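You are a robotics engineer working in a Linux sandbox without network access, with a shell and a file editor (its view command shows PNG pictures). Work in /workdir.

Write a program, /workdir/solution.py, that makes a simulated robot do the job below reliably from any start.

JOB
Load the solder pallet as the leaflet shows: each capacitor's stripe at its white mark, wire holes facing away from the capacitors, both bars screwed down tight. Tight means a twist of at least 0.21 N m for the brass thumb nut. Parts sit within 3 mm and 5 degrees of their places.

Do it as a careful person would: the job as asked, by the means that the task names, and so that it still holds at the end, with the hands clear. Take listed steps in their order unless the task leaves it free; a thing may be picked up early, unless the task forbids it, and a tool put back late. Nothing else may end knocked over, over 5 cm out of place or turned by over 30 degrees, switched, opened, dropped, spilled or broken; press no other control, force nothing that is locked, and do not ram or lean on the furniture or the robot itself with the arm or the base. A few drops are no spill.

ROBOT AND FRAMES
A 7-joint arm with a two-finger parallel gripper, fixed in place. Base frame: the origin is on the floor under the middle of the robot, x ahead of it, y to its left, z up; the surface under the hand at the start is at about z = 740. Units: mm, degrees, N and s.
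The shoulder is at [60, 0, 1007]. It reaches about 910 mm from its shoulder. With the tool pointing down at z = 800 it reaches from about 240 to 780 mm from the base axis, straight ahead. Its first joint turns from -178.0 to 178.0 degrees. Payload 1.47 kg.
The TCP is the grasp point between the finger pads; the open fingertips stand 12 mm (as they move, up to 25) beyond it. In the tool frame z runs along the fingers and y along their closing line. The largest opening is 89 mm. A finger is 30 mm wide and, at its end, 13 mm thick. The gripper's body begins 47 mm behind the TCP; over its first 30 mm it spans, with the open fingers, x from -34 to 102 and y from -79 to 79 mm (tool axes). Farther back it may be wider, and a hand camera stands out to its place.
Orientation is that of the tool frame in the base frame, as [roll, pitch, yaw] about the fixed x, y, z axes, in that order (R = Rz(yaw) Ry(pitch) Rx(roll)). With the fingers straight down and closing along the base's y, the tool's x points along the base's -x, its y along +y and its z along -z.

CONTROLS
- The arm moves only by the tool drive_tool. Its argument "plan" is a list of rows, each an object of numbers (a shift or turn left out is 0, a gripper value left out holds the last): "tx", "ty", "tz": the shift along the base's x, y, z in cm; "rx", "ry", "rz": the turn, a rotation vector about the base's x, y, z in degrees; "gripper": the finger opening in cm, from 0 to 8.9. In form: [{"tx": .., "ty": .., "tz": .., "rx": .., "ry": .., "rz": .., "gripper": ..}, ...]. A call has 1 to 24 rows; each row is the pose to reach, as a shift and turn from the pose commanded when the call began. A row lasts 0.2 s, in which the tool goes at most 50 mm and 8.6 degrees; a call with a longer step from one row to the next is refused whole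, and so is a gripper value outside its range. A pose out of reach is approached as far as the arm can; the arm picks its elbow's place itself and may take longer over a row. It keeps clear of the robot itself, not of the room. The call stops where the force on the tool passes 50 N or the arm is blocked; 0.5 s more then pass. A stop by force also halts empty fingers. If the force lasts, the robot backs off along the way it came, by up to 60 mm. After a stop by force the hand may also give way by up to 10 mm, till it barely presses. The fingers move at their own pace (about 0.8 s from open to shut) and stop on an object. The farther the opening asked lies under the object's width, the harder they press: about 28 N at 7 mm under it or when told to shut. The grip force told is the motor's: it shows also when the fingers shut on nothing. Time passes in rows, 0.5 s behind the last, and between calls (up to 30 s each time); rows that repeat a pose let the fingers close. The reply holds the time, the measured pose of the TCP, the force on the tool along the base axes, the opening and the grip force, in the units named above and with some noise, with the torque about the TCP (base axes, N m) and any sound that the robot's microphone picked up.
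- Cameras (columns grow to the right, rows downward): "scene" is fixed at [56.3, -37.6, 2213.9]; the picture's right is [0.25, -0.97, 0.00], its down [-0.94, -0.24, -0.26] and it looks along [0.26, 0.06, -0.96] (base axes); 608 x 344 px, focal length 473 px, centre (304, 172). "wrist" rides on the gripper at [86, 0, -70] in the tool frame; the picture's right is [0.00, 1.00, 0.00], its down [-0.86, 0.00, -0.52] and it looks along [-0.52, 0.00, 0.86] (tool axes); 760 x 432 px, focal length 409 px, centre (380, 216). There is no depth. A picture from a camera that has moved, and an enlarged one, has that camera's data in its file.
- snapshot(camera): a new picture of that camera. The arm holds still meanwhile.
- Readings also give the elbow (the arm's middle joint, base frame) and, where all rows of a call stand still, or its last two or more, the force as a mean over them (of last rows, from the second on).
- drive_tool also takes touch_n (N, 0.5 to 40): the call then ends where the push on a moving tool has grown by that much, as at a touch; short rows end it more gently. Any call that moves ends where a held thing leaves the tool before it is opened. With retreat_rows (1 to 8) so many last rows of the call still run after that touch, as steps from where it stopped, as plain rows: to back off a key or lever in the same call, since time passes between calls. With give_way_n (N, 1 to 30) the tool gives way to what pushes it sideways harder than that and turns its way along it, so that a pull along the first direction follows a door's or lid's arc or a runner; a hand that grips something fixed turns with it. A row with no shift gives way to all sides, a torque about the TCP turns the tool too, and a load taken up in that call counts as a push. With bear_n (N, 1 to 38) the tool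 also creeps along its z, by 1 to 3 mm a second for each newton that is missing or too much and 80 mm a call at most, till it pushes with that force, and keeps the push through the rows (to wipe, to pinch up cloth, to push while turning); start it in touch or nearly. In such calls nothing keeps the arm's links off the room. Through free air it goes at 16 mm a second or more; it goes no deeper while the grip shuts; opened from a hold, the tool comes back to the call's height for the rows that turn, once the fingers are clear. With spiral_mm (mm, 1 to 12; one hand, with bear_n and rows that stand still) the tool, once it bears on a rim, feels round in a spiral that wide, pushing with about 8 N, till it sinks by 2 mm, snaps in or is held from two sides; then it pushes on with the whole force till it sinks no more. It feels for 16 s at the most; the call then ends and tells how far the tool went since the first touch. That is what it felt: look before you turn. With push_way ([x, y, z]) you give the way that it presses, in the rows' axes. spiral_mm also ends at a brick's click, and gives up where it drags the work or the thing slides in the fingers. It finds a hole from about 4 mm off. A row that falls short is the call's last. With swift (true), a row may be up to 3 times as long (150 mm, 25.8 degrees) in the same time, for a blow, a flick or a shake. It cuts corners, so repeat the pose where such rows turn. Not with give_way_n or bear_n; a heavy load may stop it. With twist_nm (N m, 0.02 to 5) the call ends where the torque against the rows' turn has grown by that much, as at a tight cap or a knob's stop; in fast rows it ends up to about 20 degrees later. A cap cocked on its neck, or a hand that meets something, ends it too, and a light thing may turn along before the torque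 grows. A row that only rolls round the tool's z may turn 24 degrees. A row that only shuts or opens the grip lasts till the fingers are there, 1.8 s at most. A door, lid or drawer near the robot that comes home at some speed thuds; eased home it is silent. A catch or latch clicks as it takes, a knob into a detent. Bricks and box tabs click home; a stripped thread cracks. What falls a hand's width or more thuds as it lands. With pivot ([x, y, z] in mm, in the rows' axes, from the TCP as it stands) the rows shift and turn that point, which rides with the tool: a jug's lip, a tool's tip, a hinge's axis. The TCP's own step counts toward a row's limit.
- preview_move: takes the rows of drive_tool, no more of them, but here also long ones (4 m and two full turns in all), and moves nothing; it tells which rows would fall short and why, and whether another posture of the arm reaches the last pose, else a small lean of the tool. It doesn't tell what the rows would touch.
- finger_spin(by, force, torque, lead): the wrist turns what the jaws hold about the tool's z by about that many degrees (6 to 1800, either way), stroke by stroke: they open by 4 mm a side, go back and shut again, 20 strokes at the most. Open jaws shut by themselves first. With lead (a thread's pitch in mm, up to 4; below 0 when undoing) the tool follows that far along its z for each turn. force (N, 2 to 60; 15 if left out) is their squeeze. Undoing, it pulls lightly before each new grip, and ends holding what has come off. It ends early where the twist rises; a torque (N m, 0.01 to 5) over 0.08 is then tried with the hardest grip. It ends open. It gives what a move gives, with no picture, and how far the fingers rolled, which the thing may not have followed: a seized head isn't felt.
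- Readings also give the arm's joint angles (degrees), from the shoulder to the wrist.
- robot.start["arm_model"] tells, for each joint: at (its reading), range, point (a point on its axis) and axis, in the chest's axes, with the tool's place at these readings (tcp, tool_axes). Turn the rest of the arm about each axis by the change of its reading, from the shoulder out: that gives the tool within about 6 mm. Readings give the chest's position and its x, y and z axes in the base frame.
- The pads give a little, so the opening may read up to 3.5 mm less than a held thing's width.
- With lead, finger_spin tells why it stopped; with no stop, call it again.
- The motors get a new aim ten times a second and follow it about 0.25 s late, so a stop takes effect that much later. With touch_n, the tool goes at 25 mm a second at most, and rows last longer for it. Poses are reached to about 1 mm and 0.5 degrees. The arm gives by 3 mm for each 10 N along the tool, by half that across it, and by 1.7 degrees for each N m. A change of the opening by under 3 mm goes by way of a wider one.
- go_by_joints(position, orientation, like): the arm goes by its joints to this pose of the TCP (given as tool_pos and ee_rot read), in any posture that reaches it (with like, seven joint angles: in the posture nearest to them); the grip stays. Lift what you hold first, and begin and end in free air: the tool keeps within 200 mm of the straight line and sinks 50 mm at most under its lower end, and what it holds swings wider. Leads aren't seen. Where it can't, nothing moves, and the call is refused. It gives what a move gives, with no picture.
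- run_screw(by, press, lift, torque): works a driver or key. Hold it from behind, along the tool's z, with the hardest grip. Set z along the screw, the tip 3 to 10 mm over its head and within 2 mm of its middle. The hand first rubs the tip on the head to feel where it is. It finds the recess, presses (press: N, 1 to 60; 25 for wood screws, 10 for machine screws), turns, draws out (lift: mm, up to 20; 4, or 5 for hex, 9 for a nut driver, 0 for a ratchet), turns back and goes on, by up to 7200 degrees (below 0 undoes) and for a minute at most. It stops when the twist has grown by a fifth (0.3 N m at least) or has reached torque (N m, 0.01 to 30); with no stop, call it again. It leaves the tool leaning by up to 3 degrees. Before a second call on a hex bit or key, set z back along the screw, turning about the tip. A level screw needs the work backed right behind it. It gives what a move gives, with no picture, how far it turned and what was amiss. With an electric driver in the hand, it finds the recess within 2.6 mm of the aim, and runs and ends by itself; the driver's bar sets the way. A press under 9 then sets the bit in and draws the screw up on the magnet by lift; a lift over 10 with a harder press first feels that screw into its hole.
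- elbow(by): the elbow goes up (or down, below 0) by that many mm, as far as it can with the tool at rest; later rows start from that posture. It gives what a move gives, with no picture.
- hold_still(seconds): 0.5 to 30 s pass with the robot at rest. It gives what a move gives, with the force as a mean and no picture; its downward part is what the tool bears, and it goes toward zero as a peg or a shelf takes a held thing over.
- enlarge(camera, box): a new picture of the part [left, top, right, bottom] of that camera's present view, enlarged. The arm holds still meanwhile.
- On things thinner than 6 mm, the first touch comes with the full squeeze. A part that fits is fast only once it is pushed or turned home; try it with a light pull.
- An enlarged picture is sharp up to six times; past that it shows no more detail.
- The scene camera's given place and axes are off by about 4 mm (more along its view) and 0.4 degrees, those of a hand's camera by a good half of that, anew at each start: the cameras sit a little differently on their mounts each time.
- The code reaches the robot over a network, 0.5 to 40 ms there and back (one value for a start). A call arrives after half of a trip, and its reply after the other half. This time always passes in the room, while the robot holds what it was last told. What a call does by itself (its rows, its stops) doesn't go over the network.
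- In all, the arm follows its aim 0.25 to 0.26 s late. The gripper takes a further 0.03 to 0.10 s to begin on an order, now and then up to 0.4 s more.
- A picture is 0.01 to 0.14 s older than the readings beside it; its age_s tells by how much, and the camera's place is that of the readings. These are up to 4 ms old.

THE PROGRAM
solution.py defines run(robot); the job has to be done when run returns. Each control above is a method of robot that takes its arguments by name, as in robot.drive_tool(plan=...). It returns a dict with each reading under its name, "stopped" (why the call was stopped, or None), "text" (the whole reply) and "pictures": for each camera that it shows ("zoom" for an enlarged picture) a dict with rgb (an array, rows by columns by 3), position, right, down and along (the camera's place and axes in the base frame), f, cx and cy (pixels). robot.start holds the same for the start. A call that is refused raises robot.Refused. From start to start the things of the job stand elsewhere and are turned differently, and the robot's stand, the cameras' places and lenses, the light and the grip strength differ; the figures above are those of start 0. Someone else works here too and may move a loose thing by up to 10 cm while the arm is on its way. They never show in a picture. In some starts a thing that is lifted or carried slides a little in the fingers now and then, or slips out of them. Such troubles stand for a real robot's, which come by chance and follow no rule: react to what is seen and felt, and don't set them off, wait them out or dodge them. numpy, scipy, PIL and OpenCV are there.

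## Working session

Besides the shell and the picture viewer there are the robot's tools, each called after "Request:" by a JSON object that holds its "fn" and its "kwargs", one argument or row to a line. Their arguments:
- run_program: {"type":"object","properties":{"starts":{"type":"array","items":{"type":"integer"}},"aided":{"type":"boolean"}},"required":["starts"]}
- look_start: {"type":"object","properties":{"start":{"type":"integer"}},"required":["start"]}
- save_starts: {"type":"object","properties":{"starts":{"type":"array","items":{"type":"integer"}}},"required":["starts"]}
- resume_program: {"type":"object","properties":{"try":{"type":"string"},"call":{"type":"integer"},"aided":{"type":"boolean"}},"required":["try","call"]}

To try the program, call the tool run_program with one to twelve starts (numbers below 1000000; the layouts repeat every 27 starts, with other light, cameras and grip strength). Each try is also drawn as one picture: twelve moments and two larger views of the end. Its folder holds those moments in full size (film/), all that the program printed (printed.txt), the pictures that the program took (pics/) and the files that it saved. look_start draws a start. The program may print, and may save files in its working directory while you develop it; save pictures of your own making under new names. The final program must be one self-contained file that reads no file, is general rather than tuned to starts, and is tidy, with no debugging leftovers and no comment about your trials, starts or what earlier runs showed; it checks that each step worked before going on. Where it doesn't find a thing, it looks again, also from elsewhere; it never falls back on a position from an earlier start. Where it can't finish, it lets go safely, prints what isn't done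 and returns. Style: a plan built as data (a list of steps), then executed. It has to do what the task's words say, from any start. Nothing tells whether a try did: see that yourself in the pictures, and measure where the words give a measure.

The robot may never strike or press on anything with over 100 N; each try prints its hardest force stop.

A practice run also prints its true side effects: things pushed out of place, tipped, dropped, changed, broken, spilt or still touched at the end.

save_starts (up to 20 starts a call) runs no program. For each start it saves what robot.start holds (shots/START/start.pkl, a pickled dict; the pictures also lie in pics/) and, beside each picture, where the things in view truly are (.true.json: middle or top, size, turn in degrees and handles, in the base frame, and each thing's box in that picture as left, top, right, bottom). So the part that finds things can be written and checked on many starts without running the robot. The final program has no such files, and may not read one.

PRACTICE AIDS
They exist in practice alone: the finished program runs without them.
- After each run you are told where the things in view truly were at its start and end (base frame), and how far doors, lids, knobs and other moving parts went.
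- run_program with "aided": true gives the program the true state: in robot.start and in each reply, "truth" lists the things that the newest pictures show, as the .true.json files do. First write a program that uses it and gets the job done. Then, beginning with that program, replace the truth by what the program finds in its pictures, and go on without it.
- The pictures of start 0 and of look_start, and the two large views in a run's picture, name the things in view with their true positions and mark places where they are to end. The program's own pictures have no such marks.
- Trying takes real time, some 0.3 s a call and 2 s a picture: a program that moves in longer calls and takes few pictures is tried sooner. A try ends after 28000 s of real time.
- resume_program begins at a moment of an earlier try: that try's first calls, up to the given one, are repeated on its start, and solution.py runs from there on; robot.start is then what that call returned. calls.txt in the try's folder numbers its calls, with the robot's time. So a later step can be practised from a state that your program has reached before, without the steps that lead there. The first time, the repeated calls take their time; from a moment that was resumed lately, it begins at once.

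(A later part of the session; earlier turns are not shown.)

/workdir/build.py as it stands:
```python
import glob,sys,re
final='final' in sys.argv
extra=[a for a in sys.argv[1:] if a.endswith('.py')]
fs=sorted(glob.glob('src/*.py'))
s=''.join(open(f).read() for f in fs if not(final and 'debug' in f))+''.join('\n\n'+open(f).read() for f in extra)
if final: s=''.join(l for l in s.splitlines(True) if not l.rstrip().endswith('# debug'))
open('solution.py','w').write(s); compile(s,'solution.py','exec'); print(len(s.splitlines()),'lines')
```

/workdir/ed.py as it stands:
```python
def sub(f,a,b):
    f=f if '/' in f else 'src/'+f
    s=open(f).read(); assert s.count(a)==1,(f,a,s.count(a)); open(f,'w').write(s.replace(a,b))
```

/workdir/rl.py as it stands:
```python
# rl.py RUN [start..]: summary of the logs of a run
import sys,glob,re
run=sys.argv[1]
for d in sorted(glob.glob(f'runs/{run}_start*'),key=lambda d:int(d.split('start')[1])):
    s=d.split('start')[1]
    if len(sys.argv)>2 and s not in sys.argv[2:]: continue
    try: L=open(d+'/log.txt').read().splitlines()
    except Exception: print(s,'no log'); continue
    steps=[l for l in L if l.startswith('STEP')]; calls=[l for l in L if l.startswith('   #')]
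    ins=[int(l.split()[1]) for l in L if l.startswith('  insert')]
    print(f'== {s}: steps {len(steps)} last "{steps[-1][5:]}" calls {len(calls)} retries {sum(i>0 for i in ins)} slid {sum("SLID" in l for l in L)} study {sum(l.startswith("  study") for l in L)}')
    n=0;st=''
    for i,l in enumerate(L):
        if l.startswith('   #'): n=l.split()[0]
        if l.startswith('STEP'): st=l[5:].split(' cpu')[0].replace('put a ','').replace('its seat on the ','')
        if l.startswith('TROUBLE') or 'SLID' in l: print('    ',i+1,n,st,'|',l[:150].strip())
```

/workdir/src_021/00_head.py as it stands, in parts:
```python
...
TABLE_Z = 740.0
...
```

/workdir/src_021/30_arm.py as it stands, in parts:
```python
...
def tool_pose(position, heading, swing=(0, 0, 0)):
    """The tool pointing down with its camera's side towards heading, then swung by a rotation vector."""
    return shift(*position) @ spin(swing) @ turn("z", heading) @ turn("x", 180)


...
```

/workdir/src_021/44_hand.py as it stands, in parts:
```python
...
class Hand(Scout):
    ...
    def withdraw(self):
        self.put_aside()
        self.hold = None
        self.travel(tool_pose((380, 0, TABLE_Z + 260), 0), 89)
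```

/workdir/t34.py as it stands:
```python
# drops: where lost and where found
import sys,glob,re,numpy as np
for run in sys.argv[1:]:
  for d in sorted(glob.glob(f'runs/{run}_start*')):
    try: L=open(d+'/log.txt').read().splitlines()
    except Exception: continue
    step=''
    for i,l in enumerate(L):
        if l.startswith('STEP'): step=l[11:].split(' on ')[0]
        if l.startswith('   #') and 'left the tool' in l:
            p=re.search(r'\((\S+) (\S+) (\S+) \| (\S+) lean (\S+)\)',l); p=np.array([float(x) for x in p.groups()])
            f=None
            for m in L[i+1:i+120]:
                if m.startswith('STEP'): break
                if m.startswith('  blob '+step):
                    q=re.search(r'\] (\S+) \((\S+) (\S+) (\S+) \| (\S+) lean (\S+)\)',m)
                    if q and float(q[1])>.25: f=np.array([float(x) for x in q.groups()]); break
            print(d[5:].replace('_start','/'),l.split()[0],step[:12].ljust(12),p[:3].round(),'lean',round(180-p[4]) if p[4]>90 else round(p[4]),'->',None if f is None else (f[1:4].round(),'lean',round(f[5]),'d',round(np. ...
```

```bash
cd /workdir && python - <<'EOF'
from ed import sub
sub('44_hand.py','tool_pose((380, 0, TABLE_Z + 260), 0), 89)','tool_pose((600, 0, TABLE_Z + 300), 0), 89)')
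EOF
python build.py
```

```text
2083 lines
```

Request:
{"fn": "run_program", "kwargs": {
  "starts": [122,124,125,126,127,128,129,132,135,138,139,157]
}}

```text
start 122: the program ran to its end; ended at 1343 s after 670 calls; force stops 0; side effects: none; picture: runs/026_start122/film.png
truly, at the start (base frame, mm): small circuit board middle [419.0, -461.0, 753.0], turned -77.0 degrees; small circuit board middle [422.0, -288.0, 753.0], turned -102.0 degrees; small circuit board middle [536.0, -425.0, 753.0], turned -95.0 degrees; small circuit board middle [543.0, -272.0, 753.0], turned -92.0 degrees; blue power relay middle [463.0, 404.0, 755.0], turned -13.0 degrees; blue power relay middle [365.0, 179.0, 755.0], turned 29.0 degrees; black power relay middle [677.0, 398.0, 755.0], turned 66.0 degrees; black power relay middle [669.0, 332.0, 767.0], turned -180.0 degrees; capacitor middle [614.0, 260.0, 767.0], turned 140.0 degrees; capacitor middle [540.0, 180.0, 767.0], turned -77.0 degrees; capacitor middle [517.0, 259.0, 767.0], turned -30.0 degrees; capacitor middle [456.0, 258.0, 767.0], turned -100.0 degrees; terminal block middle [759.0, 311.0, 750.0], turned 96.0 degrees; terminal block middle [741.0, -70.0, 750.0], turned 159.0 degrees; terminal block middle [690.0, 63.0, 750.0], turned -71.0 degrees; terminal block middle [577.0, 392.0, 750.0], turned 161.0 degrees
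truly, at the end (base frame, mm): small circuit board middle [471.0, -98.0, 764.0], turned -90.0 degrees; small circuit board middle [583.0, -99.0, 764.0], turned -90.0 degrees; small circuit board middle [471.0, 39.0, 764.0], turned -90.0 degrees; small circuit board middle [584.0, 39.0, 764.0], turned -90.0 degrees; blue power relay middle [582.0, -62.0, 768.0], turned 90.0 degrees; blue power relay middle [584.0, 77.0, 768.0], turned -90.0 degrees; black power relay middle [471.0, -60.0, 768.0], turned -90.0 degrees; black power relay middle [472.0, 77.0, 768.0], turned -90.0 degrees; capacitor middle [489.0, -137.0, 768.0], turned -91.0 degrees; capacitor middle [602.0, 0.0, 768.0], turned -90.0 degrees; capacitor middle [600.0, -139.0, 768.0], turned -90.0 degrees; capacitor middle [489.0, 0.0, 768.0], turned -90.0 degrees; terminal block middle [446.0, 0.0, 763.0], turned -90.0 degrees; terminal block middle [557.0, -139.0, 763.0], turned -90.0 degrees; terminal block middle [559.0, -1.0, 763.0], turned -90.0 degrees; terminal block middle [446.0, -137.0, 763.0], turned -90.0 degrees

start 124: the program ran to its end; ended at 1408 s after 693 calls; force stops 0; side effects: none; picture: runs/026_start124/film.png
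truly, at the start (base frame, mm): small circuit board middle [338.0, -393.0, 753.0], turned -93.0 degrees; small circuit board middle [324.0, -220.0, 753.0], turned -91.0 degrees; small circuit board middle [444.0, -404.0, 753.0], turned -90.0 degrees; small circuit board middle [432.0, -249.0, 753.0], turned -98.0 degrees; blue power relay middle [280.0, 452.0, 755.0], turned -23.0 degrees; blue power relay middle [653.0, 429.0, 755.0], turned 120.0 degrees; black power relay middle [401.0, 384.0, 767.0], turned -180.0 degrees; black power relay middle [671.0, 277.0, 755.0], turned -30.0 degrees; capacitor middle [527.0, 262.0, 767.0], turned -142.0 degrees; capacitor middle [492.0, 311.0, 767.0], turned -125.0 degrees; capacitor middle [460.0, 256.0, 767.0], turned -115.0 degrees; capacitor middle [358.0, 223.0, 767.0], turned -76.0 degrees; terminal block middle [497.0, 447.0, 750.0], turned 176.0 degrees; terminal block middle [581.0, -33.0, 750.0], turned 118.0 degrees; terminal block middle [268.0, 363.0, 750.0], turned -147.0 degrees; terminal block middle [289.0, 231.0, 750.0], turned 129.0 degrees
truly, at the end (base frame, mm): small circuit board middle [371.0, 88.0, 764.0], turned -90.0 degrees; small circuit board middle [483.0, 89.0, 764.0], turned -90.0 degrees; small circuit board middle [371.0, -49.0, 764.0], turned -90.0 degrees; small circuit board middle [483.0, -49.0, 764.0], turned -90.0 degrees; blue power relay middle [483.0, 128.0, 768.0], turned 89.0 degrees; blue power relay middle [484.0, -11.0, 768.0], turned 90.0 degrees; black power relay middle [372.0, -11.0, 768.0], turned -90.0 degrees; black power relay middle [371.0, 126.0, 768.0], turned 90.0 degrees; capacitor middle [389.0, 49.0, 768.0], turned -90.0 degrees; capacitor middle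 [389.0, -88.0, 768.0], turned -90.0 degrees; capacitor middle [501.0, -87.0, 768.0], turned -90.0 degrees; capacitor middle [501.0, 51.0, 768.0], turned -90.0 degrees; terminal block middle [347.0, -88.0, 763.0], turned -90.0 degrees; terminal block middle [458.0, 51.0, 763.0], turned -90.0 degrees; terminal block middle [346.0, 49.0, 763.0], turned -90.0 degrees; terminal block middle [458.0, -88.0, 763.0], turned -90.0 degrees

start 125: the program ran to its end; ended at 1324 s after 651 calls; force stops 0; side effects: none; picture: runs/026_start125/film.png
truly, at the start (base frame, mm): small circuit board middle [287.0, -417.0, 753.0], turned -91.0 degrees; small circuit board middle [265.0, -269.0, 753.0], turned -100.0 degrees; small circuit board middle [399.0, -428.0, 753.0], turned -79.0 degrees; small circuit board middle [382.0, -265.0, 753.0], turned -81.0 degrees; blue power relay middle [461.0, 407.0, 755.0], turned -103.0 degrees; blue power relay middle [502.0, 328.0, 767.0], turned 107.0 degrees; black power relay middle [531.0, 404.0, 755.0], turned 165.0 degrees; black power relay middle [626.0, 281.0, 755.0], turned 163.0 degrees; capacitor middle [604.0, 216.0, 755.0], turned 18.0 degrees; capacitor middle [438.0, 278.0, 767.0], turned 76.0 degrees; capacitor middle [379.0, 280.0, 767.0], turned 12.0 degrees; capacitor middle [321.0, 261.0, 767.0], turned -100.0 degrees; terminal block middle [620.0, 78.0, 750.0], turned -152.0 degrees; terminal block middle [351.0, 421.0, 750.0], turned -108.0 degrees; terminal block middle [215.0, 45.0, 750.0], turned -95.0 degrees; hold-down bar middle [682.0, -301.0, 746.0], turned -85.0 degrees
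truly, at the end (base frame, mm): small circuit board middle [321.0, 39.0, 764.0], turned -90.0 degrees; small circuit board middle [433.0, -100.0, 764.0], turned -90.0 degrees; small circuit board middle [321.0, -100.0, 764.0], turned -90.0 degrees; small circuit board middle [433.0, 38.0, 764.0], turned -90.0 degrees; blue power relay middle [433.0, -62.0, 768.0], turned 90.0 degrees; blue power relay middle [433.0, 76.0, 768.0], turned -90.0 degrees; black power relay middle [321.0, -61.0, 768.0], turned -90.0 degrees; black power relay middle [321.0, 77.0, 768.0], turned -90.0 degrees; capacitor middle [339.0, -139.0, 768.0], turned -90.0 degrees; capacitor middle [339.0, 0.0, 768.0], turned -90.0 degrees; capacitor middle [451.0, -139.0, 768.0], turned -89.0 degrees; capacitor middle [452.0, 0.0, 768.0], turned -90.0 degrees; terminal block middle [408.0, -139.0, 763.0], turned -90.0 degrees; terminal block middle [296.0, -139.0, 763.0], turned -90.0 degrees; terminal block middle [408.0, -1.0, 763.0], turned -90.0 degrees; terminal block middle [296.0, -1.0, 763.0], turned -90.0 degrees

start 126: the program ran to its end; ended at 1479 s after 709 calls; force stops 0; side effects: none; picture: runs/026_start126/film.png
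truly, at the start (base frame, mm): small circuit board middle [370.0, -408.0, 753.0], turned -70.0 degrees; small circuit board middle [375.0, -143.0, 753.0], turned 1.0 degrees; small circuit board middle [491.0, -357.0, 753.0], turned -95.0 degrees; small circuit board middle [492.0, -170.0, 753.0], turned -87.0 degrees; blue power relay middle [517.0, 520.0, 755.0], turned -93.0 degrees; blue power relay middle [585.0, 440.0, 767.0], turned 89.0 degrees; black power relay middle [435.0, 520.0, 755.0], turned 21.0 degrees; black power relay middle [706.0, 400.0, 755.0], turned 91.0 degrees; capacitor middle [597.0, 356.0, 767.0], turned -69.0 degrees; capacitor middle [527.0, 297.0, 767.0], turned 94.0 degrees; capacitor middle [443.0, 355.0, 767.0], turned 167.0 degrees; capacitor middle [320.0, 341.0, 755.0], turned -104.0 degrees; terminal block middle [732.0, 311.0, 750.0], turned -7.0 degrees; terminal block middle [608.0, 402.0, 762.0], turned -1.0 degrees; terminal block middle [419.0, 299.0, 762.0], turned -20.0 degrees; terminal block middle [608.0, 499.0, 750.0], turned -52.0 degrees
truly, at the end (base frame, mm): small circuit board middle [421.0, 0.0, 764.0], turned -90.0 degrees; small circuit board middle [533.0, 139.0, 764.0], turned -90.0 degrees; small circuit board middle [421.0, 139.0, 764.0], turned -90.0 degrees; small circuit board middle [533.0, 1.0, 764.0], turned -90.0 degrees; blue power relay middle [534.0, 39.0, 768.0], turned 89.0 degrees; blue power relay middle [534.0, 177.0, 768.0], turned -90.0 degrees; black power relay middle [422.0, 38.0, 768.0], turned -90.0 degrees; black power relay middle [421.0, 177.0, 768.0], turned -91.0 degrees; capacitor middle [439.0, 100.0, 768.0], turned -90.0 degrees; capacitor middle [551.0, 100.0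, 768.0], turned -90.0 degrees; capacitor middle [551.0, -38.0, 768.0], turned -89.0 degrees; capacitor middle [439.0, -39.0, 768.0], turned -90.0 degrees; terminal block middle [397.0, -39.0, 763.0], turned -90.0 degrees; terminal block middle [509.0, -38.0, 763.0], turned -91.0 degrees; terminal block middle [509.0, 100.0, 763.0], turned -90.0 degrees; terminal block middle [396.0, 100.0, 763.0], turned -90.0 degrees

start 127: the program ran to its end; ended at 1560 s after 758 calls; force stops 0; side effects: none; picture: runs/026_start127/film.png
truly, at the start (base frame, mm): small circuit board middle [435.0, -326.0, 753.0], turned -104.0 degrees; small circuit board middle [417.0, -149.0, 753.0], turned -171.0 degrees; small circuit board middle [564.0, -350.0, 753.0], turned 97.0 degrees; small circuit board middle [557.0, -180.0, 753.0], turned -87.0 degrees; blue power relay middle [365.0, 322.0, 755.0], turned 13.0 degrees; blue power relay middle [711.0, 511.0, 755.0], turned -102.0 degrees; black power relay middle [647.0, 523.0, 755.0], turned -8.0 degrees; black power relay middle [790.0, 405.0, 755.0], turned 140.0 degrees; capacitor middle [607.0, 348.0, 767.0], turned 42.0 degrees; capacitor middle [583.0, 284.0, 767.0], turned 56.0 degrees; capacitor middle [527.0, 351.0, 767.0], turned -32.0 degrees; capacitor middle [437.0, 350.0, 767.0], turned 14.0 degrees; terminal block middle [467.0, 437.0, 762.0], turned -1.0 degrees; terminal block middle [425.0, 277.0, 762.0], turned -176.0 degrees; terminal block middle [741.0, 238.0, 750.0], turned 132.0 degrees; terminal block middle [746.0, 171.0, 750.0], turned 27.0 degrees
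truly, at the end (base frame, mm): small circuit board middle [471.0, 140.0, 764.0], turned -90.0 degrees; small circuit board middle [583.0, 139.0, 764.0], turned -90.0 degrees; small circuit board middle [471.0, 1.0, 764.0], turned -90.0 degrees; small circuit board middle [582.0, 2.0, 764.0], turned -90.0 degrees; blue power relay middle [583.0, 177.0, 768.0], turned -90.0 degrees; blue power relay middle [583.0, 39.0, 768.0], turned 90.0 degrees; black power relay middle [472.0, 39.0, 768.0], turned -90.0 degrees; black power relay middle [471.0, 177.0, 768.0], turned -90.0 degrees; capacitor middle [489.0, -38.0, 768.0], turned -90.0 degrees; capacitor middle [600.0, 101.0, 768.0], turned -90.0 degrees; capacitor middle [600.0, -37.0, 768.0], turned -90.0 degrees; capacitor middle [489.0, 100.0, 768.0], turned -89.0 degrees; terminal block middle [446.0, -38.0, 763.0], turned -90.0 degrees; terminal block middle [557.0, 100.0, 763.0], turned -90.0 degrees; terminal block middle [447.0, 101.0, 763.0], turned -90.0 degrees; terminal block middle [557.0, -37.0, 763.0], turned -90.0 degrees

start 128: the program ran to its end; ended at 1401 s after 707 calls; force stops 0; side effects: none; picture: runs/026_start128/film.png
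truly, at the start (base frame, mm): small circuit board middle [366.0, -356.0, 753.0], turned -82.0 degrees; small circuit board middle [376.0, -173.0, 753.0], turned -79.0 degrees; small circuit board middle [485.0, -332.0, 753.0], turned -96.0 degrees; small circuit board middle [491.0, -164.0, 753.0], turned -88.0 degrees; blue power relay middle [454.0, 509.0, 755.0], turned 17.0 degrees; blue power relay middle [622.0, 414.0, 767.0], turned -85.0 degrees; black power relay middle [713.0, 433.0, 755.0], turned -156.0 degrees; black power relay middle [628.0, 494.0, 755.0], turned 63.0 degrees; capacitor middle [594.0, 278.0, 767.0], turned 43.0 degrees; capacitor middle [559.0, 352.0, 767.0], turned -124.0 degrees; capacitor middle [405.0, 417.0, 767.0], turned 65.0 degrees; capacitor middle [345.0, 426.0, 755.0], turned 124.0 degrees; terminal block middle [318.0, 319.0, 750.0], turned -55.0 degrees; terminal block middle [434.0, 332.0, 762.0], turned -89.0 degrees; terminal block middle [657.0, 33.0, 750.0], turned 33.0 degrees; terminal block middle [692.0, 515.0, 750.0], turned -54.0 degrees
truly, at the end (base frame, mm): small circuit board middle [421.0, 1.0, 764.0], turned -90.0 degrees; small circuit board middle [533.0, 1.0, 764.0], turned -90.0 degrees; small circuit board middle [421.0, 139.0, 764.0], turned -90.0 degrees; small circuit board middle [532.0, 139.0, 764.0], turned -90.0 degrees; blue power relay middle [533.0, 40.0, 768.0], turned -90.0 degrees; blue power relay middle [532.0, 177.0, 768.0], turned 90.0 degrees; black power relay middle [420.0, 177.0, 768.0], turned 90.0 degrees; black power relay middle [421.0, 39.0, 768.0], turned -90.0 degrees; capacitor middle [550.0, 100.0, 768.0], turned -90.0 degrees; capacitor middle [551.0, -38.0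, 768.0], turned -90.0 degrees; capacitor middle [439.0, 100.0, 768.0], turned -90.0 degrees; capacitor middle [439.0, -38.0, 768.0], turned -90.0 degrees; terminal block middle [396.0, 100.0, 763.0], turned -90.0 degrees; terminal block middle [507.0, -37.0, 763.0], turned -90.0 degrees; terminal block middle [507.0, 101.0, 763.0], turned -90.0 degrees; terminal block middle [396.0, -37.0, 763.0], turned -90.0 degrees

start 129: the program ran to its end; ended at 1343 s after 613 calls; force stops 0; side effects: none; picture: runs/026_start129/film.png
truly, at the start (base frame, mm): small circuit board middle [385.0, -417.0, 753.0], turned -85.0 degrees; small circuit board middle [363.0, -272.0, 753.0], turned 3.0 degrees; small circuit board middle [498.0, -415.0, 753.0], turned -89.0 degrees; small circuit board middle [497.0, -259.0, 753.0], turned -88.0 degrees; blue power relay middle [414.0, 257.0, 767.0], turned -159.0 degrees; blue power relay middle [745.0, 228.0, 755.0], turned -3.0 degrees; black power relay middle [461.0, 429.0, 755.0], turned -42.0 degrees; black power relay middle [616.0, 184.0, 767.0], turned 71.0 degrees; capacitor middle [639.0, 133.0, 755.0], turned -34.0 degrees; capacitor middle [568.0, 267.0, 767.0], turned -18.0 degrees; capacitor middle [470.0, 272.0, 767.0], turned 143.0 degrees; capacitor middle [436.0, 199.0, 767.0], turned 114.0 degrees; terminal block middle [327.0, 409.0, 750.0], turned 150.0 degrees; terminal block middle [328.0, 292.0, 750.0], turned -174.0 degrees; terminal block middle [566.0, 325.0, 762.0], turned 176.0 degrees; terminal block middle [655.0, 264.0, 762.0], turned 31.0 degrees
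truly, at the end (base frame, mm): small circuit board middle [420.0, -99.0, 764.0], turned -90.0 degrees; small circuit board middle [533.0, -99.0, 764.0], turned -90.0 degrees; small circuit board middle [421.0, 40.0, 764.0], turned -90.0 degrees; small circuit board middle [533.0, 39.0, 764.0], turned -90.0 degrees; blue power relay middle [533.0, 77.0, 768.0], turned 90.0 degrees; blue power relay middle [533.0, -61.0, 768.0], turned 90.0 degrees; black power relay middle [421.0, -61.0, 768.0], turned 90.0 degrees; black power relay middle [422.0, 78.0, 768.0], turned -90.0 degrees; capacitor middle [551.0, 0.0, 768.0], turned -90.0 degrees; capacitor middle [438.0, -138.0, 768.0], turned -90.0 degrees; capacitor middle [439.0, 1.0, 768.0], turned -90.0 degrees; capacitor middle [552.0, -138.0, 768.0], turned -90.0 degrees; terminal block middle [395.0, -138.0, 763.0], turned -90.0 degrees; terminal block middle [509.0, -138.0, 763.0], turned -90.0 degrees; terminal block middle [397.0, 1.0, 763.0], turned -91.0 degrees; terminal block middle [508.0, 1.0, 763.0], turned -90.0 degrees

start 132: the program ran to its end; ended at 1529 s after 719 calls; force stops 0; side effects: none; picture: runs/026_start132/film.png
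truly, at the start (base frame, mm): small circuit board middle [451.0, -446.0, 753.0], turned 34.0 degrees; small circuit board middle [384.0, -170.0, 753.0], turned -81.0 degrees; small circuit board middle [807.0, -260.0, 753.0], turned 125.0 degrees; small circuit board middle [493.0, -192.0, 753.0], turned -85.0 degrees; blue power relay middle [500.0, 520.0, 755.0], turned 8.0 degrees; blue power relay middle [438.0, 496.0, 755.0], turned -2.0 degrees; black power relay middle [695.0, 489.0, 755.0], turned 104.0 degrees; black power relay middle [417.0, 284.0, 767.0], turned 122.0 degrees; capacitor middle [565.0, 454.0, 767.0], turned 13.0 degrees; capacitor middle [540.0, 355.0, 767.0], turned -126.0 degrees; capacitor middle [479.0, 356.0, 767.0], turned -31.0 degrees; capacitor middle [372.0, 375.0, 767.0], turned -37.0 degrees; terminal block middle [338.0, 262.0, 750.0], turned 42.0 degrees; terminal block middle [531.0, 294.0, 762.0], turned -58.0 degrees; terminal block middle [325.0, 469.0, 750.0], turned 69.0 degrees; terminal block middle [705.0, 89.0, 750.0], turned -10.0 degrees
truly, at the end (base frame, mm): small circuit board middle [421.0, 1.0, 764.0], turned -90.0 degrees; small circuit board middle [533.0, 139.0, 764.0], turned -90.0 degrees; small circuit board middle [421.0, 139.0, 764.0], turned -90.0 degrees; small circuit board middle [533.0, 1.0, 764.0], turned -90.0 degrees; blue power relay middle [533.0, 38.0, 768.0], turned -90.0 degrees; blue power relay middle [533.0, 178.0, 768.0], turned 90.0 degrees; black power relay middle [421.0, 39.0, 768.0], turned -91.0 degrees; black power relay middle [421.0, 178.0, 768.0], turned -90.0 degrees; capacitor middle [439.0, -38.0, 768.0], turned -90.0 degrees; capacitor middle [551.0, -38.0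, 768.0], turned -90.0 degrees; capacitor middle [551.0, 101.0, 768.0], turned -91.0 degrees; capacitor middle [439.0, 101.0, 768.0], turned -90.0 degrees; terminal block middle [395.0, 101.0, 763.0], turned -90.0 degrees; terminal block middle [508.0, -39.0, 763.0], turned -90.0 degrees; terminal block middle [395.0, -38.0, 763.0], turned -90.0 degrees; terminal block middle [508.0, 101.0, 763.0], turned -90.0 degrees

start 135: the program ran to its end; ended at 1273 s after 598 calls; force stops 0; side effects: none; picture: runs/026_start135/film.png
truly, at the start (base frame, mm): small circuit board middle [371.0, -371.0, 753.0], turned -74.0 degrees; small circuit board middle [401.0, -216.0, 753.0], turned -98.0 degrees; small circuit board middle [497.0, -423.0, 753.0], turned -99.0 degrees; small circuit board middle [511.0, -223.0, 753.0], turned 86.0 degrees; blue power relay middle [669.0, 437.0, 755.0], turned 100.0 degrees; blue power relay middle [405.0, 469.0, 755.0], turned -66.0 degrees; black power relay middle [319.0, 387.0, 755.0], turned -26.0 degrees; black power relay middle [451.0, 306.0, 767.0], turned 33.0 degrees; capacitor middle [597.0, 303.0, 767.0], turned -70.0 degrees; capacitor middle [577.0, 220.0, 767.0], turned -147.0 degrees; capacitor middle [518.0, 290.0, 767.0], turned 82.0 degrees; capacitor middle [368.0, 243.0, 767.0], turned -49.0 degrees; terminal block middle [478.0, 471.0, 750.0], turned -164.0 degrees; terminal block middle [642.0, -7.0, 750.0], turned 77.0 degrees; terminal block middle [660.0, 41.0, 750.0], turned -140.0 degrees; terminal block middle [544.0, 473.0, 750.0], turned -173.0 degrees
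truly, at the end (base frame, mm): small circuit board middle [421.0, 89.0, 764.0], turned -90.0 degrees; small circuit board middle [533.0, -49.0, 764.0], turned -90.0 degrees; small circuit board middle [421.0, -49.0, 764.0], turned -90.0 degrees; small circuit board middle [533.0, 89.0, 764.0], turned -90.0 degrees; blue power relay middle [533.0, -11.0, 768.0], turned -90.0 degrees; blue power relay middle [533.0, 128.0, 768.0], turned 90.0 degrees; black power relay middle [421.0, -11.0, 768.0], turned 90.0 degrees; black power relay middle [421.0, 128.0, 768.0], turned -90.0 degrees; capacitor middle [439.0, -88.0, 768.0], turned -91.0 degrees; capacitor middle [551.0, 50.0, 768.0], turned -90.0 degrees; capacitor middle [439.0, 50.0, 768.0], turned -90.0 degrees; capacitor middle [551.0, -88.0, 768.0], turned -90.0 degrees; terminal block middle [396.0, 50.0, 763.0], turned -90.0 degrees; terminal block middle [508.0, 51.0, 763.0], turned -90.0 degrees; terminal block middle [509.0, -88.0, 763.0], turned -90.0 degrees; terminal block middle [396.0, -88.0, 763.0], turned -91.0 degrees

start 138: the program ran to its end; ended at 1847 s after 651 calls; force stops 0; side effects: none; picture: runs/026_start138/film.png
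truly, at the start (base frame, mm): small circuit board middle [366.0, -437.0, 753.0], turned -93.0 degrees; small circuit board middle [376.0, -219.0, 753.0], turned -102.0 degrees; small circuit board middle [541.0, -366.0, 753.0], turned -88.0 degrees; small circuit board middle [538.0, -168.0, 753.0], turned -91.0 degrees; blue power relay middle [414.0, 426.0, 767.0], turned -85.0 degrees; blue power relay middle [734.0, 331.0, 755.0], turned -140.0 degrees; black power relay middle [326.0, 473.0, 755.0], turned 177.0 degrees; black power relay middle [534.0, 532.0, 755.0], turned 20.0 degrees; capacitor middle [604.0, 270.0, 767.0], turned -26.0 degrees; capacitor middle [522.0, 233.0, 756.0], turned -68.0 degrees; capacitor middle [481.0, 361.0, 767.0], turned -30.0 degrees; capacitor middle [408.0, 275.0, 767.0], turned -89.0 degrees; terminal block middle [649.0, 187.0, 750.0], turned 23.0 degrees; terminal block middle [465.0, 510.0, 750.0], turned 24.0 degrees; terminal block middle [634.0, 509.0, 750.0], turned 152.0 degrees; terminal block middle [324.0, 302.0, 750.0], turned 35.0 degrees
truly, at the end (base frame, mm): small circuit board middle [422.0, 1.0, 764.0], turned -90.0 degrees; small circuit board middle [533.0, 1.0, 764.0], turned -90.0 degrees; small circuit board middle [421.0, 139.0, 764.0], turned -90.0 degrees; small circuit board middle [533.0, 139.0, 764.0], turned -90.0 degrees; blue power relay middle [533.0, 177.0, 768.0], turned 89.0 degrees; blue power relay middle [533.0, 39.0, 768.0], turned 91.0 degrees; black power relay middle [326.0, 473.0, 755.0], turned 177.0 degrees; black power relay middle [421.0, 177.0, 768.0], turned -90.0 degrees; capacitor middle [604.0, 270.0, 767.0], turned -26.0 degrees; capacitor middle [522.0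, 233.0, 756.0], turned -69.0 degrees; capacitor middle [482.0, 361.0, 767.0], turned -30.0 degrees; capacitor middle [408.0, 275.0, 767.0], turned -90.0 degrees; terminal block middle [649.0, 187.0, 750.0], turned 23.0 degrees; terminal block middle [465.0, 510.0, 750.0], turned 24.0 degrees; terminal block middle [634.0, 509.0, 750.0], turned 152.0 degrees; terminal block middle [324.0, 302.0, 750.0], turned 35.0 degrees
Stopped: no black relay could be put on the near right board.
Not done: put a black relay on the near right board; put a capacitor on the far left board; put a capacitor on the far right board; put a capacitor on the near left board; put a capacitor on the near right board; put a terminal block on the far left board; put a terminal block on the far right board; put a terminal block on the near left board; put a terminal block on the near right board; check the parts on the boards; put a bar on the left posts; put a bar on the right posts; put a thumb nut on the left stud; screw down the nut on the left stud; put a thumb nut on the right stud; screw down the nut on the right stud; check the parts beside the bars; take the hand away.

start 139: the program ran to its end; ended at 1288 s after 643 calls; force stops 0; side effects: none; picture: runs/026_start139/film.png
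truly, at the start (base frame, mm): small circuit board middle [411.0, -403.0, 753.0], turned 79.0 degrees; small circuit board middle [720.0, -482.0, 753.0], turned 94.0 degrees; small circuit board middle [540.0, -414.0, 753.0], turned -81.0 degrees; small circuit board middle [532.0, -261.0, 753.0], turned -87.0 degrees; blue power relay middle [586.0, 394.0, 755.0], turned -169.0 degrees; blue power relay middle [485.0, 424.0, 755.0], turned 169.0 degrees; black power relay middle [381.0, 309.0, 755.0], turned 4.0 degrees; black power relay middle [701.0, 409.0, 755.0], turned -175.0 degrees; capacitor middle [700.0, 227.0, 767.0], turned -31.0 degrees; capacitor middle [592.0, 177.0, 767.0], turned -129.0 degrees; capacitor middle [574.0, 235.0, 767.0], turned -174.0 degrees; capacitor middle [514.0, 177.0, 767.0], turned -1.0 degrees; terminal block middle [395.0, 174.0, 750.0], turned -11.0 degrees; terminal block middle [488.0, 310.0, 762.0], turned 120.0 degrees; terminal block middle [654.0, 397.0, 750.0], turned 56.0 degrees; terminal block middle [477.0, 184.0, 762.0], turned 11.0 degrees
truly, at the end (base frame, mm): small circuit board middle [471.0, 39.0, 764.0], turned -90.0 degrees; small circuit board middle [472.0, -99.0, 764.0], turned -90.0 degrees; small circuit board middle [584.0, -99.0, 764.0], turned -90.0 degrees; small circuit board middle [583.0, 39.0, 764.0], turned -90.0 degrees; blue power relay middle [583.0, 77.0, 768.0], turned 89.0 degrees; blue power relay middle [584.0, -61.0, 768.0], turned -90.0 degrees; black power relay middle [470.0, 76.0, 768.0], turned -90.0 degrees; black power relay middle [472.0, -60.0, 768.0], turned 90.0 degrees; capacitor middle [490.0, -137.0, 768.0], turned -91.0 degrees; capacitor middle [601.0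, -138.0, 768.0], turned -90.0 degrees; capacitor middle [489.0, -1.0, 768.0], turned -90.0 degrees; capacitor middle [601.0, 0.0, 768.0], turned -90.0 degrees; terminal block middle [559.0, -138.0, 763.0], turned -90.0 degrees; terminal block middle [446.0, 0.0, 763.0], turned -90.0 degrees; terminal block middle [447.0, -137.0, 763.0], turned -90.0 degrees; terminal block middle [557.0, 1.0, 763.0], turned -90.0 degrees

start 157: the program ran to its end; ended at 1398 s after 688 calls; force stops 0; side effects: none; picture: runs/026_start157/film.png
truly, at the start (base frame, mm): small circuit board middle [481.0, -559.0, 753.0], turned -8.0 degrees; small circuit board middle [432.0, -291.0, 753.0], turned -98.0 degrees; small circuit board middle [544.0, -418.0, 753.0], turned -93.0 degrees; small circuit board middle [542.0, -270.0, 753.0], turned -87.0 degrees; blue power relay middle [751.0, 329.0, 755.0], turned 150.0 degrees; blue power relay middle [370.0, 377.0, 755.0], turned 3.0 degrees; black power relay middle [472.0, 408.0, 755.0], turned -21.0 degrees; black power relay middle [697.0, 123.0, 755.0], turned -36.0 degrees; capacitor middle [610.0, 258.0, 767.0], turned 153.0 degrees; capacitor middle [579.0, 137.0, 755.0], turned -121.0 degrees; capacitor middle [531.0, 261.0, 767.0], turned -30.0 degrees; capacitor middle [507.0, 200.0, 767.0], turned -142.0 degrees; terminal block middle [695.0, 317.0, 762.0], turned 62.0 degrees; terminal block middle [734.0, 190.0, 750.0], turned 95.0 degrees; terminal block middle [723.0, 51.0, 750.0], turned 80.0 degrees; terminal block middle [449.0, 279.0, 762.0], turned 88.0 degrees
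truly, at the end (base frame, mm): small circuit board middle [471.0, -99.0, 764.0], turned -90.0 degrees; small circuit board middle [583.0, -100.0, 764.0], turned -90.0 degrees; small circuit board middle [471.0, 40.0, 764.0], turned -90.0 degrees; small circuit board middle [583.0, 39.0, 764.0], turned -90.0 degrees; blue power relay middle [583.0, 78.0, 768.0], turned -90.0 degrees; blue power relay middle [583.0, -62.0, 768.0], turned -90.0 degrees; black power relay middle [471.0, -61.0, 768.0], turned 90.0 degrees; black power relay middle [471.0, 78.0, 768.0], turned 90.0 degrees; capacitor middle [489.0, 1.0, 768.0], turned -91.0 degrees; capacitor middle [489.0, -138.0, 768.0], turned -89.0 degrees; capacitor middle [602.0, -138.0, 768.0], turned -90.0 degrees; capacitor middle [601.0, 0.0, 768.0], turned -90.0 degrees; terminal block middle [447.0, -138.0, 763.0], turned -90.0 degrees; terminal block middle [559.0, -139.0, 763.0], turned -90.0 degrees; terminal block middle [558.0, 1.0, 763.0], turned -90.0 degrees; terminal block middle [446.0, 1.0, 763.0], turned -90.0 degrees
```

```bash
cd /workdir; python rl.py 026 | cut -c1-150 | grep -v SLID; grep -nE "FOUND|black relay|STEP" runs/026_start138/log.txt | cut -c1-170 | head -70
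```

```text
== 122: steps 27 last "take the hand away cpu 110.40" calls 670 retries 0 slid 0 study 0
== 124: steps 27 last "take the hand away cpu 121.77" calls 693 retries 3 slid 2 study 2
     123 #67 board on the near left pocket | TROUBLE the fingers did not shut on the board
     256 #158 blue relay on the far right board | TROUBLE the arm was stopped in row 17: the held thing left the tool; the commanded pose is now the m
     339 #218 blue relay on the far right board | TROUBLE the arm was stopped in row 16: the held thing left the tool; the commanded pose is now the m
== 125: steps 27 last "take the hand away cpu 95.82" calls 651 retries 5 slid 0 study 0
     465 #294 capacitor on the near right board | TROUBLE the capacitor is not where it was seen
== 126: steps 27 last "take the hand away cpu 131.38" calls 709 retries 0 slid 3 study 4
     556 #355 terminal block on the far right board | TROUBLE the arm was stopped in row 20: the held thing left the tool; the commanded pose is now t
     640 #413 terminal block on the near left board | TROUBLE the arm was stopped in row 12: the held thing left the tool; the commanded pose is now t
     905 #580 bar on the left posts | TROUBLE the arm was stopped in row 9: the held thing left the tool; the commanded pose is now the measured one
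== 127: steps 27 last "take the hand away cpu 119.75" calls 758 retries 1 slid 4 study 3
     394 #262 black relay on the near right board | TROUBLE the arm was stopped in row 8: the held thing left the tool; the commanded pose is now the 
     599 #404 capacitor on the near left board | TROUBLE the arm was stopped in row 16: the held thing left the tool; the commanded pose is now the me
     992 #653 bar on the right posts | TROUBLE the arm was stopped in row 15: the held thing left the tool; the commanded pose is now the measured one
== 128: steps 27 last "take the hand away cpu 108.45" calls 707 retries 3 slid 5 study 1
     205 #121 blue relay on the far left board | TROUBLE the arm was stopped in row 12: the held thing left the tool; the commanded pose is now the me
     1014 #650 thumb nut on the right stud | TROUBLE the fingers did not shut on the thumb nut
== 129: steps 27 last "take the hand away cpu 114.99" calls 613 retries 1 slid 3 study 2
     168 #99 board on the near right pocket | TROUBLE the arm was stopped in row 18: the held thing left the tool; the commanded pose is now the measu
     752 #469 bar on the left posts | TROUBLE the arm was stopped in row 8: the held thing left the tool; the commanded pose is now the measured one
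== 132: steps 27 last "take the hand away cpu 138.90" calls 719 retries 0 slid 4 study 2
     141 #84 board on the near left pocket | TROUBLE the arm was stopped in row 9: the held thing left the tool; the commanded pose is now the measure
     193 #121 board on the near left pocket | TROUBLE the arm was stopped in row 7: the held thing left the tool; the commanded pose is now the measur
     242 #150 board on the near right pocket | TROUBLE the arm was stopped in row 10: the held thing left the tool; the commanded pose is now the meas
     748 #485 terminal block on the near right board | TROUBLE the terminal block has slipped out
     1010 #642 thumb nut on the right stud | TROUBLE the arm was stopped in row 7: the held thing left the tool; the commanded pose is now the measure
== 135: steps 27 last "take the hand away cpu 124.64" calls 598 retries 4 slid 0 study 1
     100 #56 board on the far right pocket | TROUBLE the board is not where it was seen
== 138: steps 10 last "put a black relay on the near right board cpu 67.85" calls 651 retries 1 slid 0 study 24
     113 #56 board on the far right pocket | TROUBLE the arm was stopped in row 7: the held thing left the tool; the commanded pose is now the measure
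     382 #235 black relay on the near right board | TROUBLE the black relay is not where it was seen
     409 #249 black relay on the near right board | TROUBLE the black relay is not where it was seen
     430 #264 black relay on the near right board | TROUBLE the black relay is not where it was seen
     454 #279 black relay on the near right board | TROUBLE the black relay is not where it was seen
     474 #293 black relay on the near right board | TROUBLE the black relay is not where it was seen
     517 #319 black relay on the near right board | TROUBLE the black relay is not where it was seen
     545 #334 black relay on the near right board | TROUBLE the black relay is not where it was seen
     569 #349 black relay on the near right board | TROUBLE the black relay is not where it was seen
     595 #363 black relay on the near right board | TROUBLE the black relay is not where it was seen
     618 #373 black relay on the near right board | TROUBLE the black relay is not where it was seen
     642 #384 black relay on the near right board | TROUBLE the black relay is not where it was seen
     664 #395 black relay on the near right board | TROUBLE the black relay is not where it was seen
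     705 #414 black relay on the near right board | TROUBLE the black relay is not where it was seen
     732 #426 black relay on the near right board | TROUBLE the black relay is not where it was seen
     762 #441 black relay on the near right board | TROUBLE the black relay is not where it was seen
     789 #453 black relay on the near right board | TROUBLE the black relay is not where it was seen
     821 #469 black relay on the near right board | TROUBLE the fingers did not shut on the black relay
     839 #482 black relay on the near right board | TROUBLE the black relay is not where it was seen
     869 #499 black relay on the near right board | TROUBLE the black relay is not where it was seen
     891 #510 black relay on the near right board | TROUBLE the black relay is not where it was seen
     920 #526 black relay on the near right board | TROUBLE the black relay is not where it was seen
     946 #539 black relay on the near right board | TROUBLE the black relay is not where it was seen
     968 #552 black relay on the near right board | TROUBLE the black relay is not where it was seen
     994 #564 black relay on the near right board | TROUBLE the black relay is not where it was seen
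     1018 #579 black relay on the near right board | TROUBLE the black relay is not where it was seen
     1037 #586 black relay on the near right board | TROUBLE the black relay is not where it was seen
     1066 #602 black relay on the near right board | TROUBLE the black relay is not where it was seen
     1095 #618 black relay on the near right board | TROUBLE the black relay is not where it was seen
     1123 #633 black relay on the near right board | TROUBLE the black relay is not where it was seen
     1153 #650 black relay on the near right board | TROUBLE the black relay is not where it was seen
== 139: steps 27 last "take the hand away cpu 98.92" calls 643 retries 5 slid 1 study 1
== 157: steps 27 last "take the hand away cpu 130.77" calls 688 retries 0 slid 1 study 3
1:STEP find the pallet cpu 0.83
7:STEP find the parts cpu 3.76
48:  blob black relay [532. 544.] 0.85 (533.4 532.1 740.0 | 20.2 lean 0.0)
49:  blob black relay [204. -86.] 0.21 (187.7 -96.5 740.0 | 118.2 lean 0.0)
50:  blob black relay [289.  60.] 0.44 (281.0 50.5 740.0 | -1.3 lean 0.0)
51:  blob black relay [203. 181.] 0.25 (189.1 187.1 740.0 | 68.0 lean 0.0)
52:  blob black relay [204. 179.] 0.26 (186.9 188.0 740.0 | 68.0 lean 0.0)
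53:  blob black relay [203. 208.] 0.14 (191.4 198.8 740.0 | -179.9 lean 0.0)
54:  blob black relay [289.  15.] 0.63 (270.4 9.2 740.0 | 106.0 lean 0.0)
64:FOUND [('board', [0.87, 0.8, 0.82, 0.85]), ('bar', [0.76, 0.61]), ('orange relay', [0.9]), ('blue relay', [0.66, 0.77]), ('thumb nut', [0.7, 0.71]), ('terminal block',
65:STEP put a board on the far left pocket cpu 33.65
99:STEP put a board on the far right pocket cpu 35.95
122:  gone black relay (270.4 9.2 740.0 | 106.0 lean 0.0)
124:  blob black relay [ 282. -195.] 0.34 (274.4 -179.3 740.0 | 91.7 lean 0.0)
125:  blob black relay [374.  18.] 0.19 (369.9 26.0 751.0 | 168.0 lean 0.0)
126:  blob black relay [390.  59.] 0.21 (390.4 20.5 775.8 | 180.0 lean 90.0)
127:  blob black relay [ 274. -148.] 0.32 (281.3 -135.2 740.0 | -1.9 lean 0.0)
128:  blob black relay [ 165. -132.] 0.28 (155.0 -130.1 740.0 | 77.5 lean 0.0)
129:  blob black relay [ 385. -250.] 0.35 (368.8 -254.4 764.8 | 88.0 lean 90.0)
130:  blob black relay [392. -80.] 0.21 (402.9 -66.9 751.0 | 90.0 lean 0.0)
131:  blob black relay [442. -77.] 0.20 (429.0 -66.9 751.0 | 89.9 lean 0.0)
165:STEP put a board on the near left pocket cpu 51.31
198:STEP put a board on the near right pocket cpu 54.08
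234:STEP put a blue relay on the far left board cpu 58.39
278:STEP put a blue relay on the far right board cpu 60.84
337:STEP put a black relay on the near left board cpu 66.11
343:  examine black relay 0.84 (533.8 532.0 740.0 | 20.2 lean 0.0) free 0.02 (534.5 532.4 739.1 | 20.3 lean 0.1) rival 0.57
372:  examine black relay 0.90 (420.9 177.4 752.6 | -89.6 lean 0.0) free 0.02 (421.0 176.9 751.9 | -89.5 lean 0.4) rival 0.55
374:STEP put a black relay on the near right board cpu 67.85
381:  examine black relay 0.00 (368.8 -255.4 764.8 | 89.2 lean 90.0) free 0.00 (368.9 -255.4 764.7 | 89.2 lean 89.8) rival 0.00
382:TROUBLE the black relay is not where it was seen
388:  blob black relay [ 285. -209.] 0.33 (283.5 -219.5 740.0 | -179.8 lean 0.0)
389:  blob black relay [190. -54.] 0.17 (184.1 -53.1 740.0 | -179.7 lean 0.0)
390:  blob black relay [ 180. -149.] 0.43 (164.8 -142.9 740.0 | 67.5 lean 0.0)
391:  blob black relay [373.  19.] 0.24 (372.1 21.0 766.8 | 31.6 lean 90.0)
392:  blob black relay [ 284. -179.] 0.32 (280.8 -162.9 740.0 | 0.8 lean 0.0)
393:  blob black relay [391. -84.] 0.22 (403.4 -68.1 751.0 | 90.2 lean 0.0)
394:  blob black relay [434. -83.] 0.21 (437.8 -68.0 751.0 | 89.3 lean 0.0)
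395:  blob black relay [437. -32.] 0.22 (443.0 -59.3 751.0 | -0.0 lean 0.0)
402:  examine black relay 0.10 (170.6 -120.1 755.8 | -108.8 lean 90.0) free 0.01 (171.0 -120.0 755.9 | -153.4 lean 91.5) rival 0.10
408:  study black relay 0.09 (172.1 -110.1 764.8 | -47.5 lean 90.0) free 0.27 (153.5 -94.8 765.0 | 180.0 lean 85.4)
409:TROUBLE the black relay is not where it was seen
415:  blob black relay [ 207. -196.] 0.39 (206.1 -199.0 740.0 | 135.5 lean 0.0)
416:  blob black relay [ 135. -160.] 0.45 (139.2 -162.6 740.0 | 59.6 lean 0.0)
423:  examine black relay 0.13 (127.7 -162.2 755.8 | 60.8 lean 90.0) free 0.01 (127.3 -161.3 755.8 | -61.3 lean 90.3) rival 0.12
429:  study black relay 0.15 (145.9 -141.0 740.0 | -0.3 lean 0.0) free 0.25 (146.0 -128.7 763.7 | -0.3 lean 87.0)
430:TROUBLE the black relay is not where it was seen
436:  blob black relay [ 171. -216.] 0.32 (170.9 -223.6 740.0 | 129.0 lean 0.0)
437:  blob black relay [ 266. -347.] 0.15 (264.2 -333.5 764.8 | 1.0 lean 90.0)
438:  blob black relay [ 269. -350.] 0.15 (264.2 -333.6 764.8 | 0.9 lean 90.0)
439:  blob black relay [148. -70.] 0.37 (151.0 -58.2 740.0 | 0.1 lean 0.0)
440:  blob black relay [ 155. -139.] 0.47 (151.8 -126.8 740.0 | 0.3 lean 0.0)
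447:  examine black relay 0.40 (145.3 -133.1 740.0 | -0.0 lean 0.0) free 0.00 (145.3 -132.8 740.4 | -0.0 lean 0.8) rival 0.32
453:  study black relay 0.15 (136.3 -114.1 740.0 | 90.0 lean 0.0) free 0.25 (137.7 -114.1 743.4 | 89.9 lean 4.2)
454:TROUBLE the black relay is not where it was seen
459:  blob black relay [ 209. -198.] 0.43 (201.3 -208.8 740.0 | 134.5 lean 0.0)
460:  blob black relay [ 135. -162.] 0.51 (134.2 -161.6 740.0 | 58.7 lean 0.0)
467:  examine black relay 0.17 (129.9 -147.4 740.0 | 62.2 lean 0.0) free 0.00 (130.0 -147.5 740.3 | 62.5 lean 0.7) rival 0.14
473:  study black relay 0.11 (146.4 -127.8 764.8 | -3.9 lean 90.0) free 0.22 (144.3 -128.8 763.7 | -0.1 lean 87.0)
474:TROUBLE the black relay is not where it was seen
480:  blob black relay [ 175. -223.] 0.37 (166.2 -230.0 740.0 | 131.5 lean 0.0)
481:  blob black relay [ 263. -349.] 0.19 (261.7 -337.3 764.8 | 5.2 lean 90.0)
482:  blob black relay [144. -64.] 0.40 (150.2 -57.3 740.0 | -0.0 lean 0.0)
483:  blob black relay [ 265. -352.] 0.18 (261.6 -337.3 764.8 | 5.7 lean 90.0)
484:  blob black relay [247.  -2.] 0.15 (257.2 3.1 764.8 | 167.9 lean 90.0)
485:  blob black relay [268.  21.] 0.14 (268.1 34.0 740.0 | 168.2 lean 0.0)
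486:  blob black relay [150.  33.] 0.27 (149.9 13.7 740.0 | 0.6 lean 0.0)
487:  blob black relay [356. -89.] 0.10 (354.6 -69.5 769.6 | 179.7 lean 0.0)
509:  examine black relay 0.07 (159.0 -49.3 740.0 | 0.2 lean 0.0) free -0.00 (158.9 -49.4 740.0 | 0.9 lean 0.4) rival 0.07
516:  study black relay 0.10 (143.3 -76.2 764.8 | 92.1 lean 90.0) free 0.14 (149.1 -75.2 749.8 | -179.9 lean 29.2)
```

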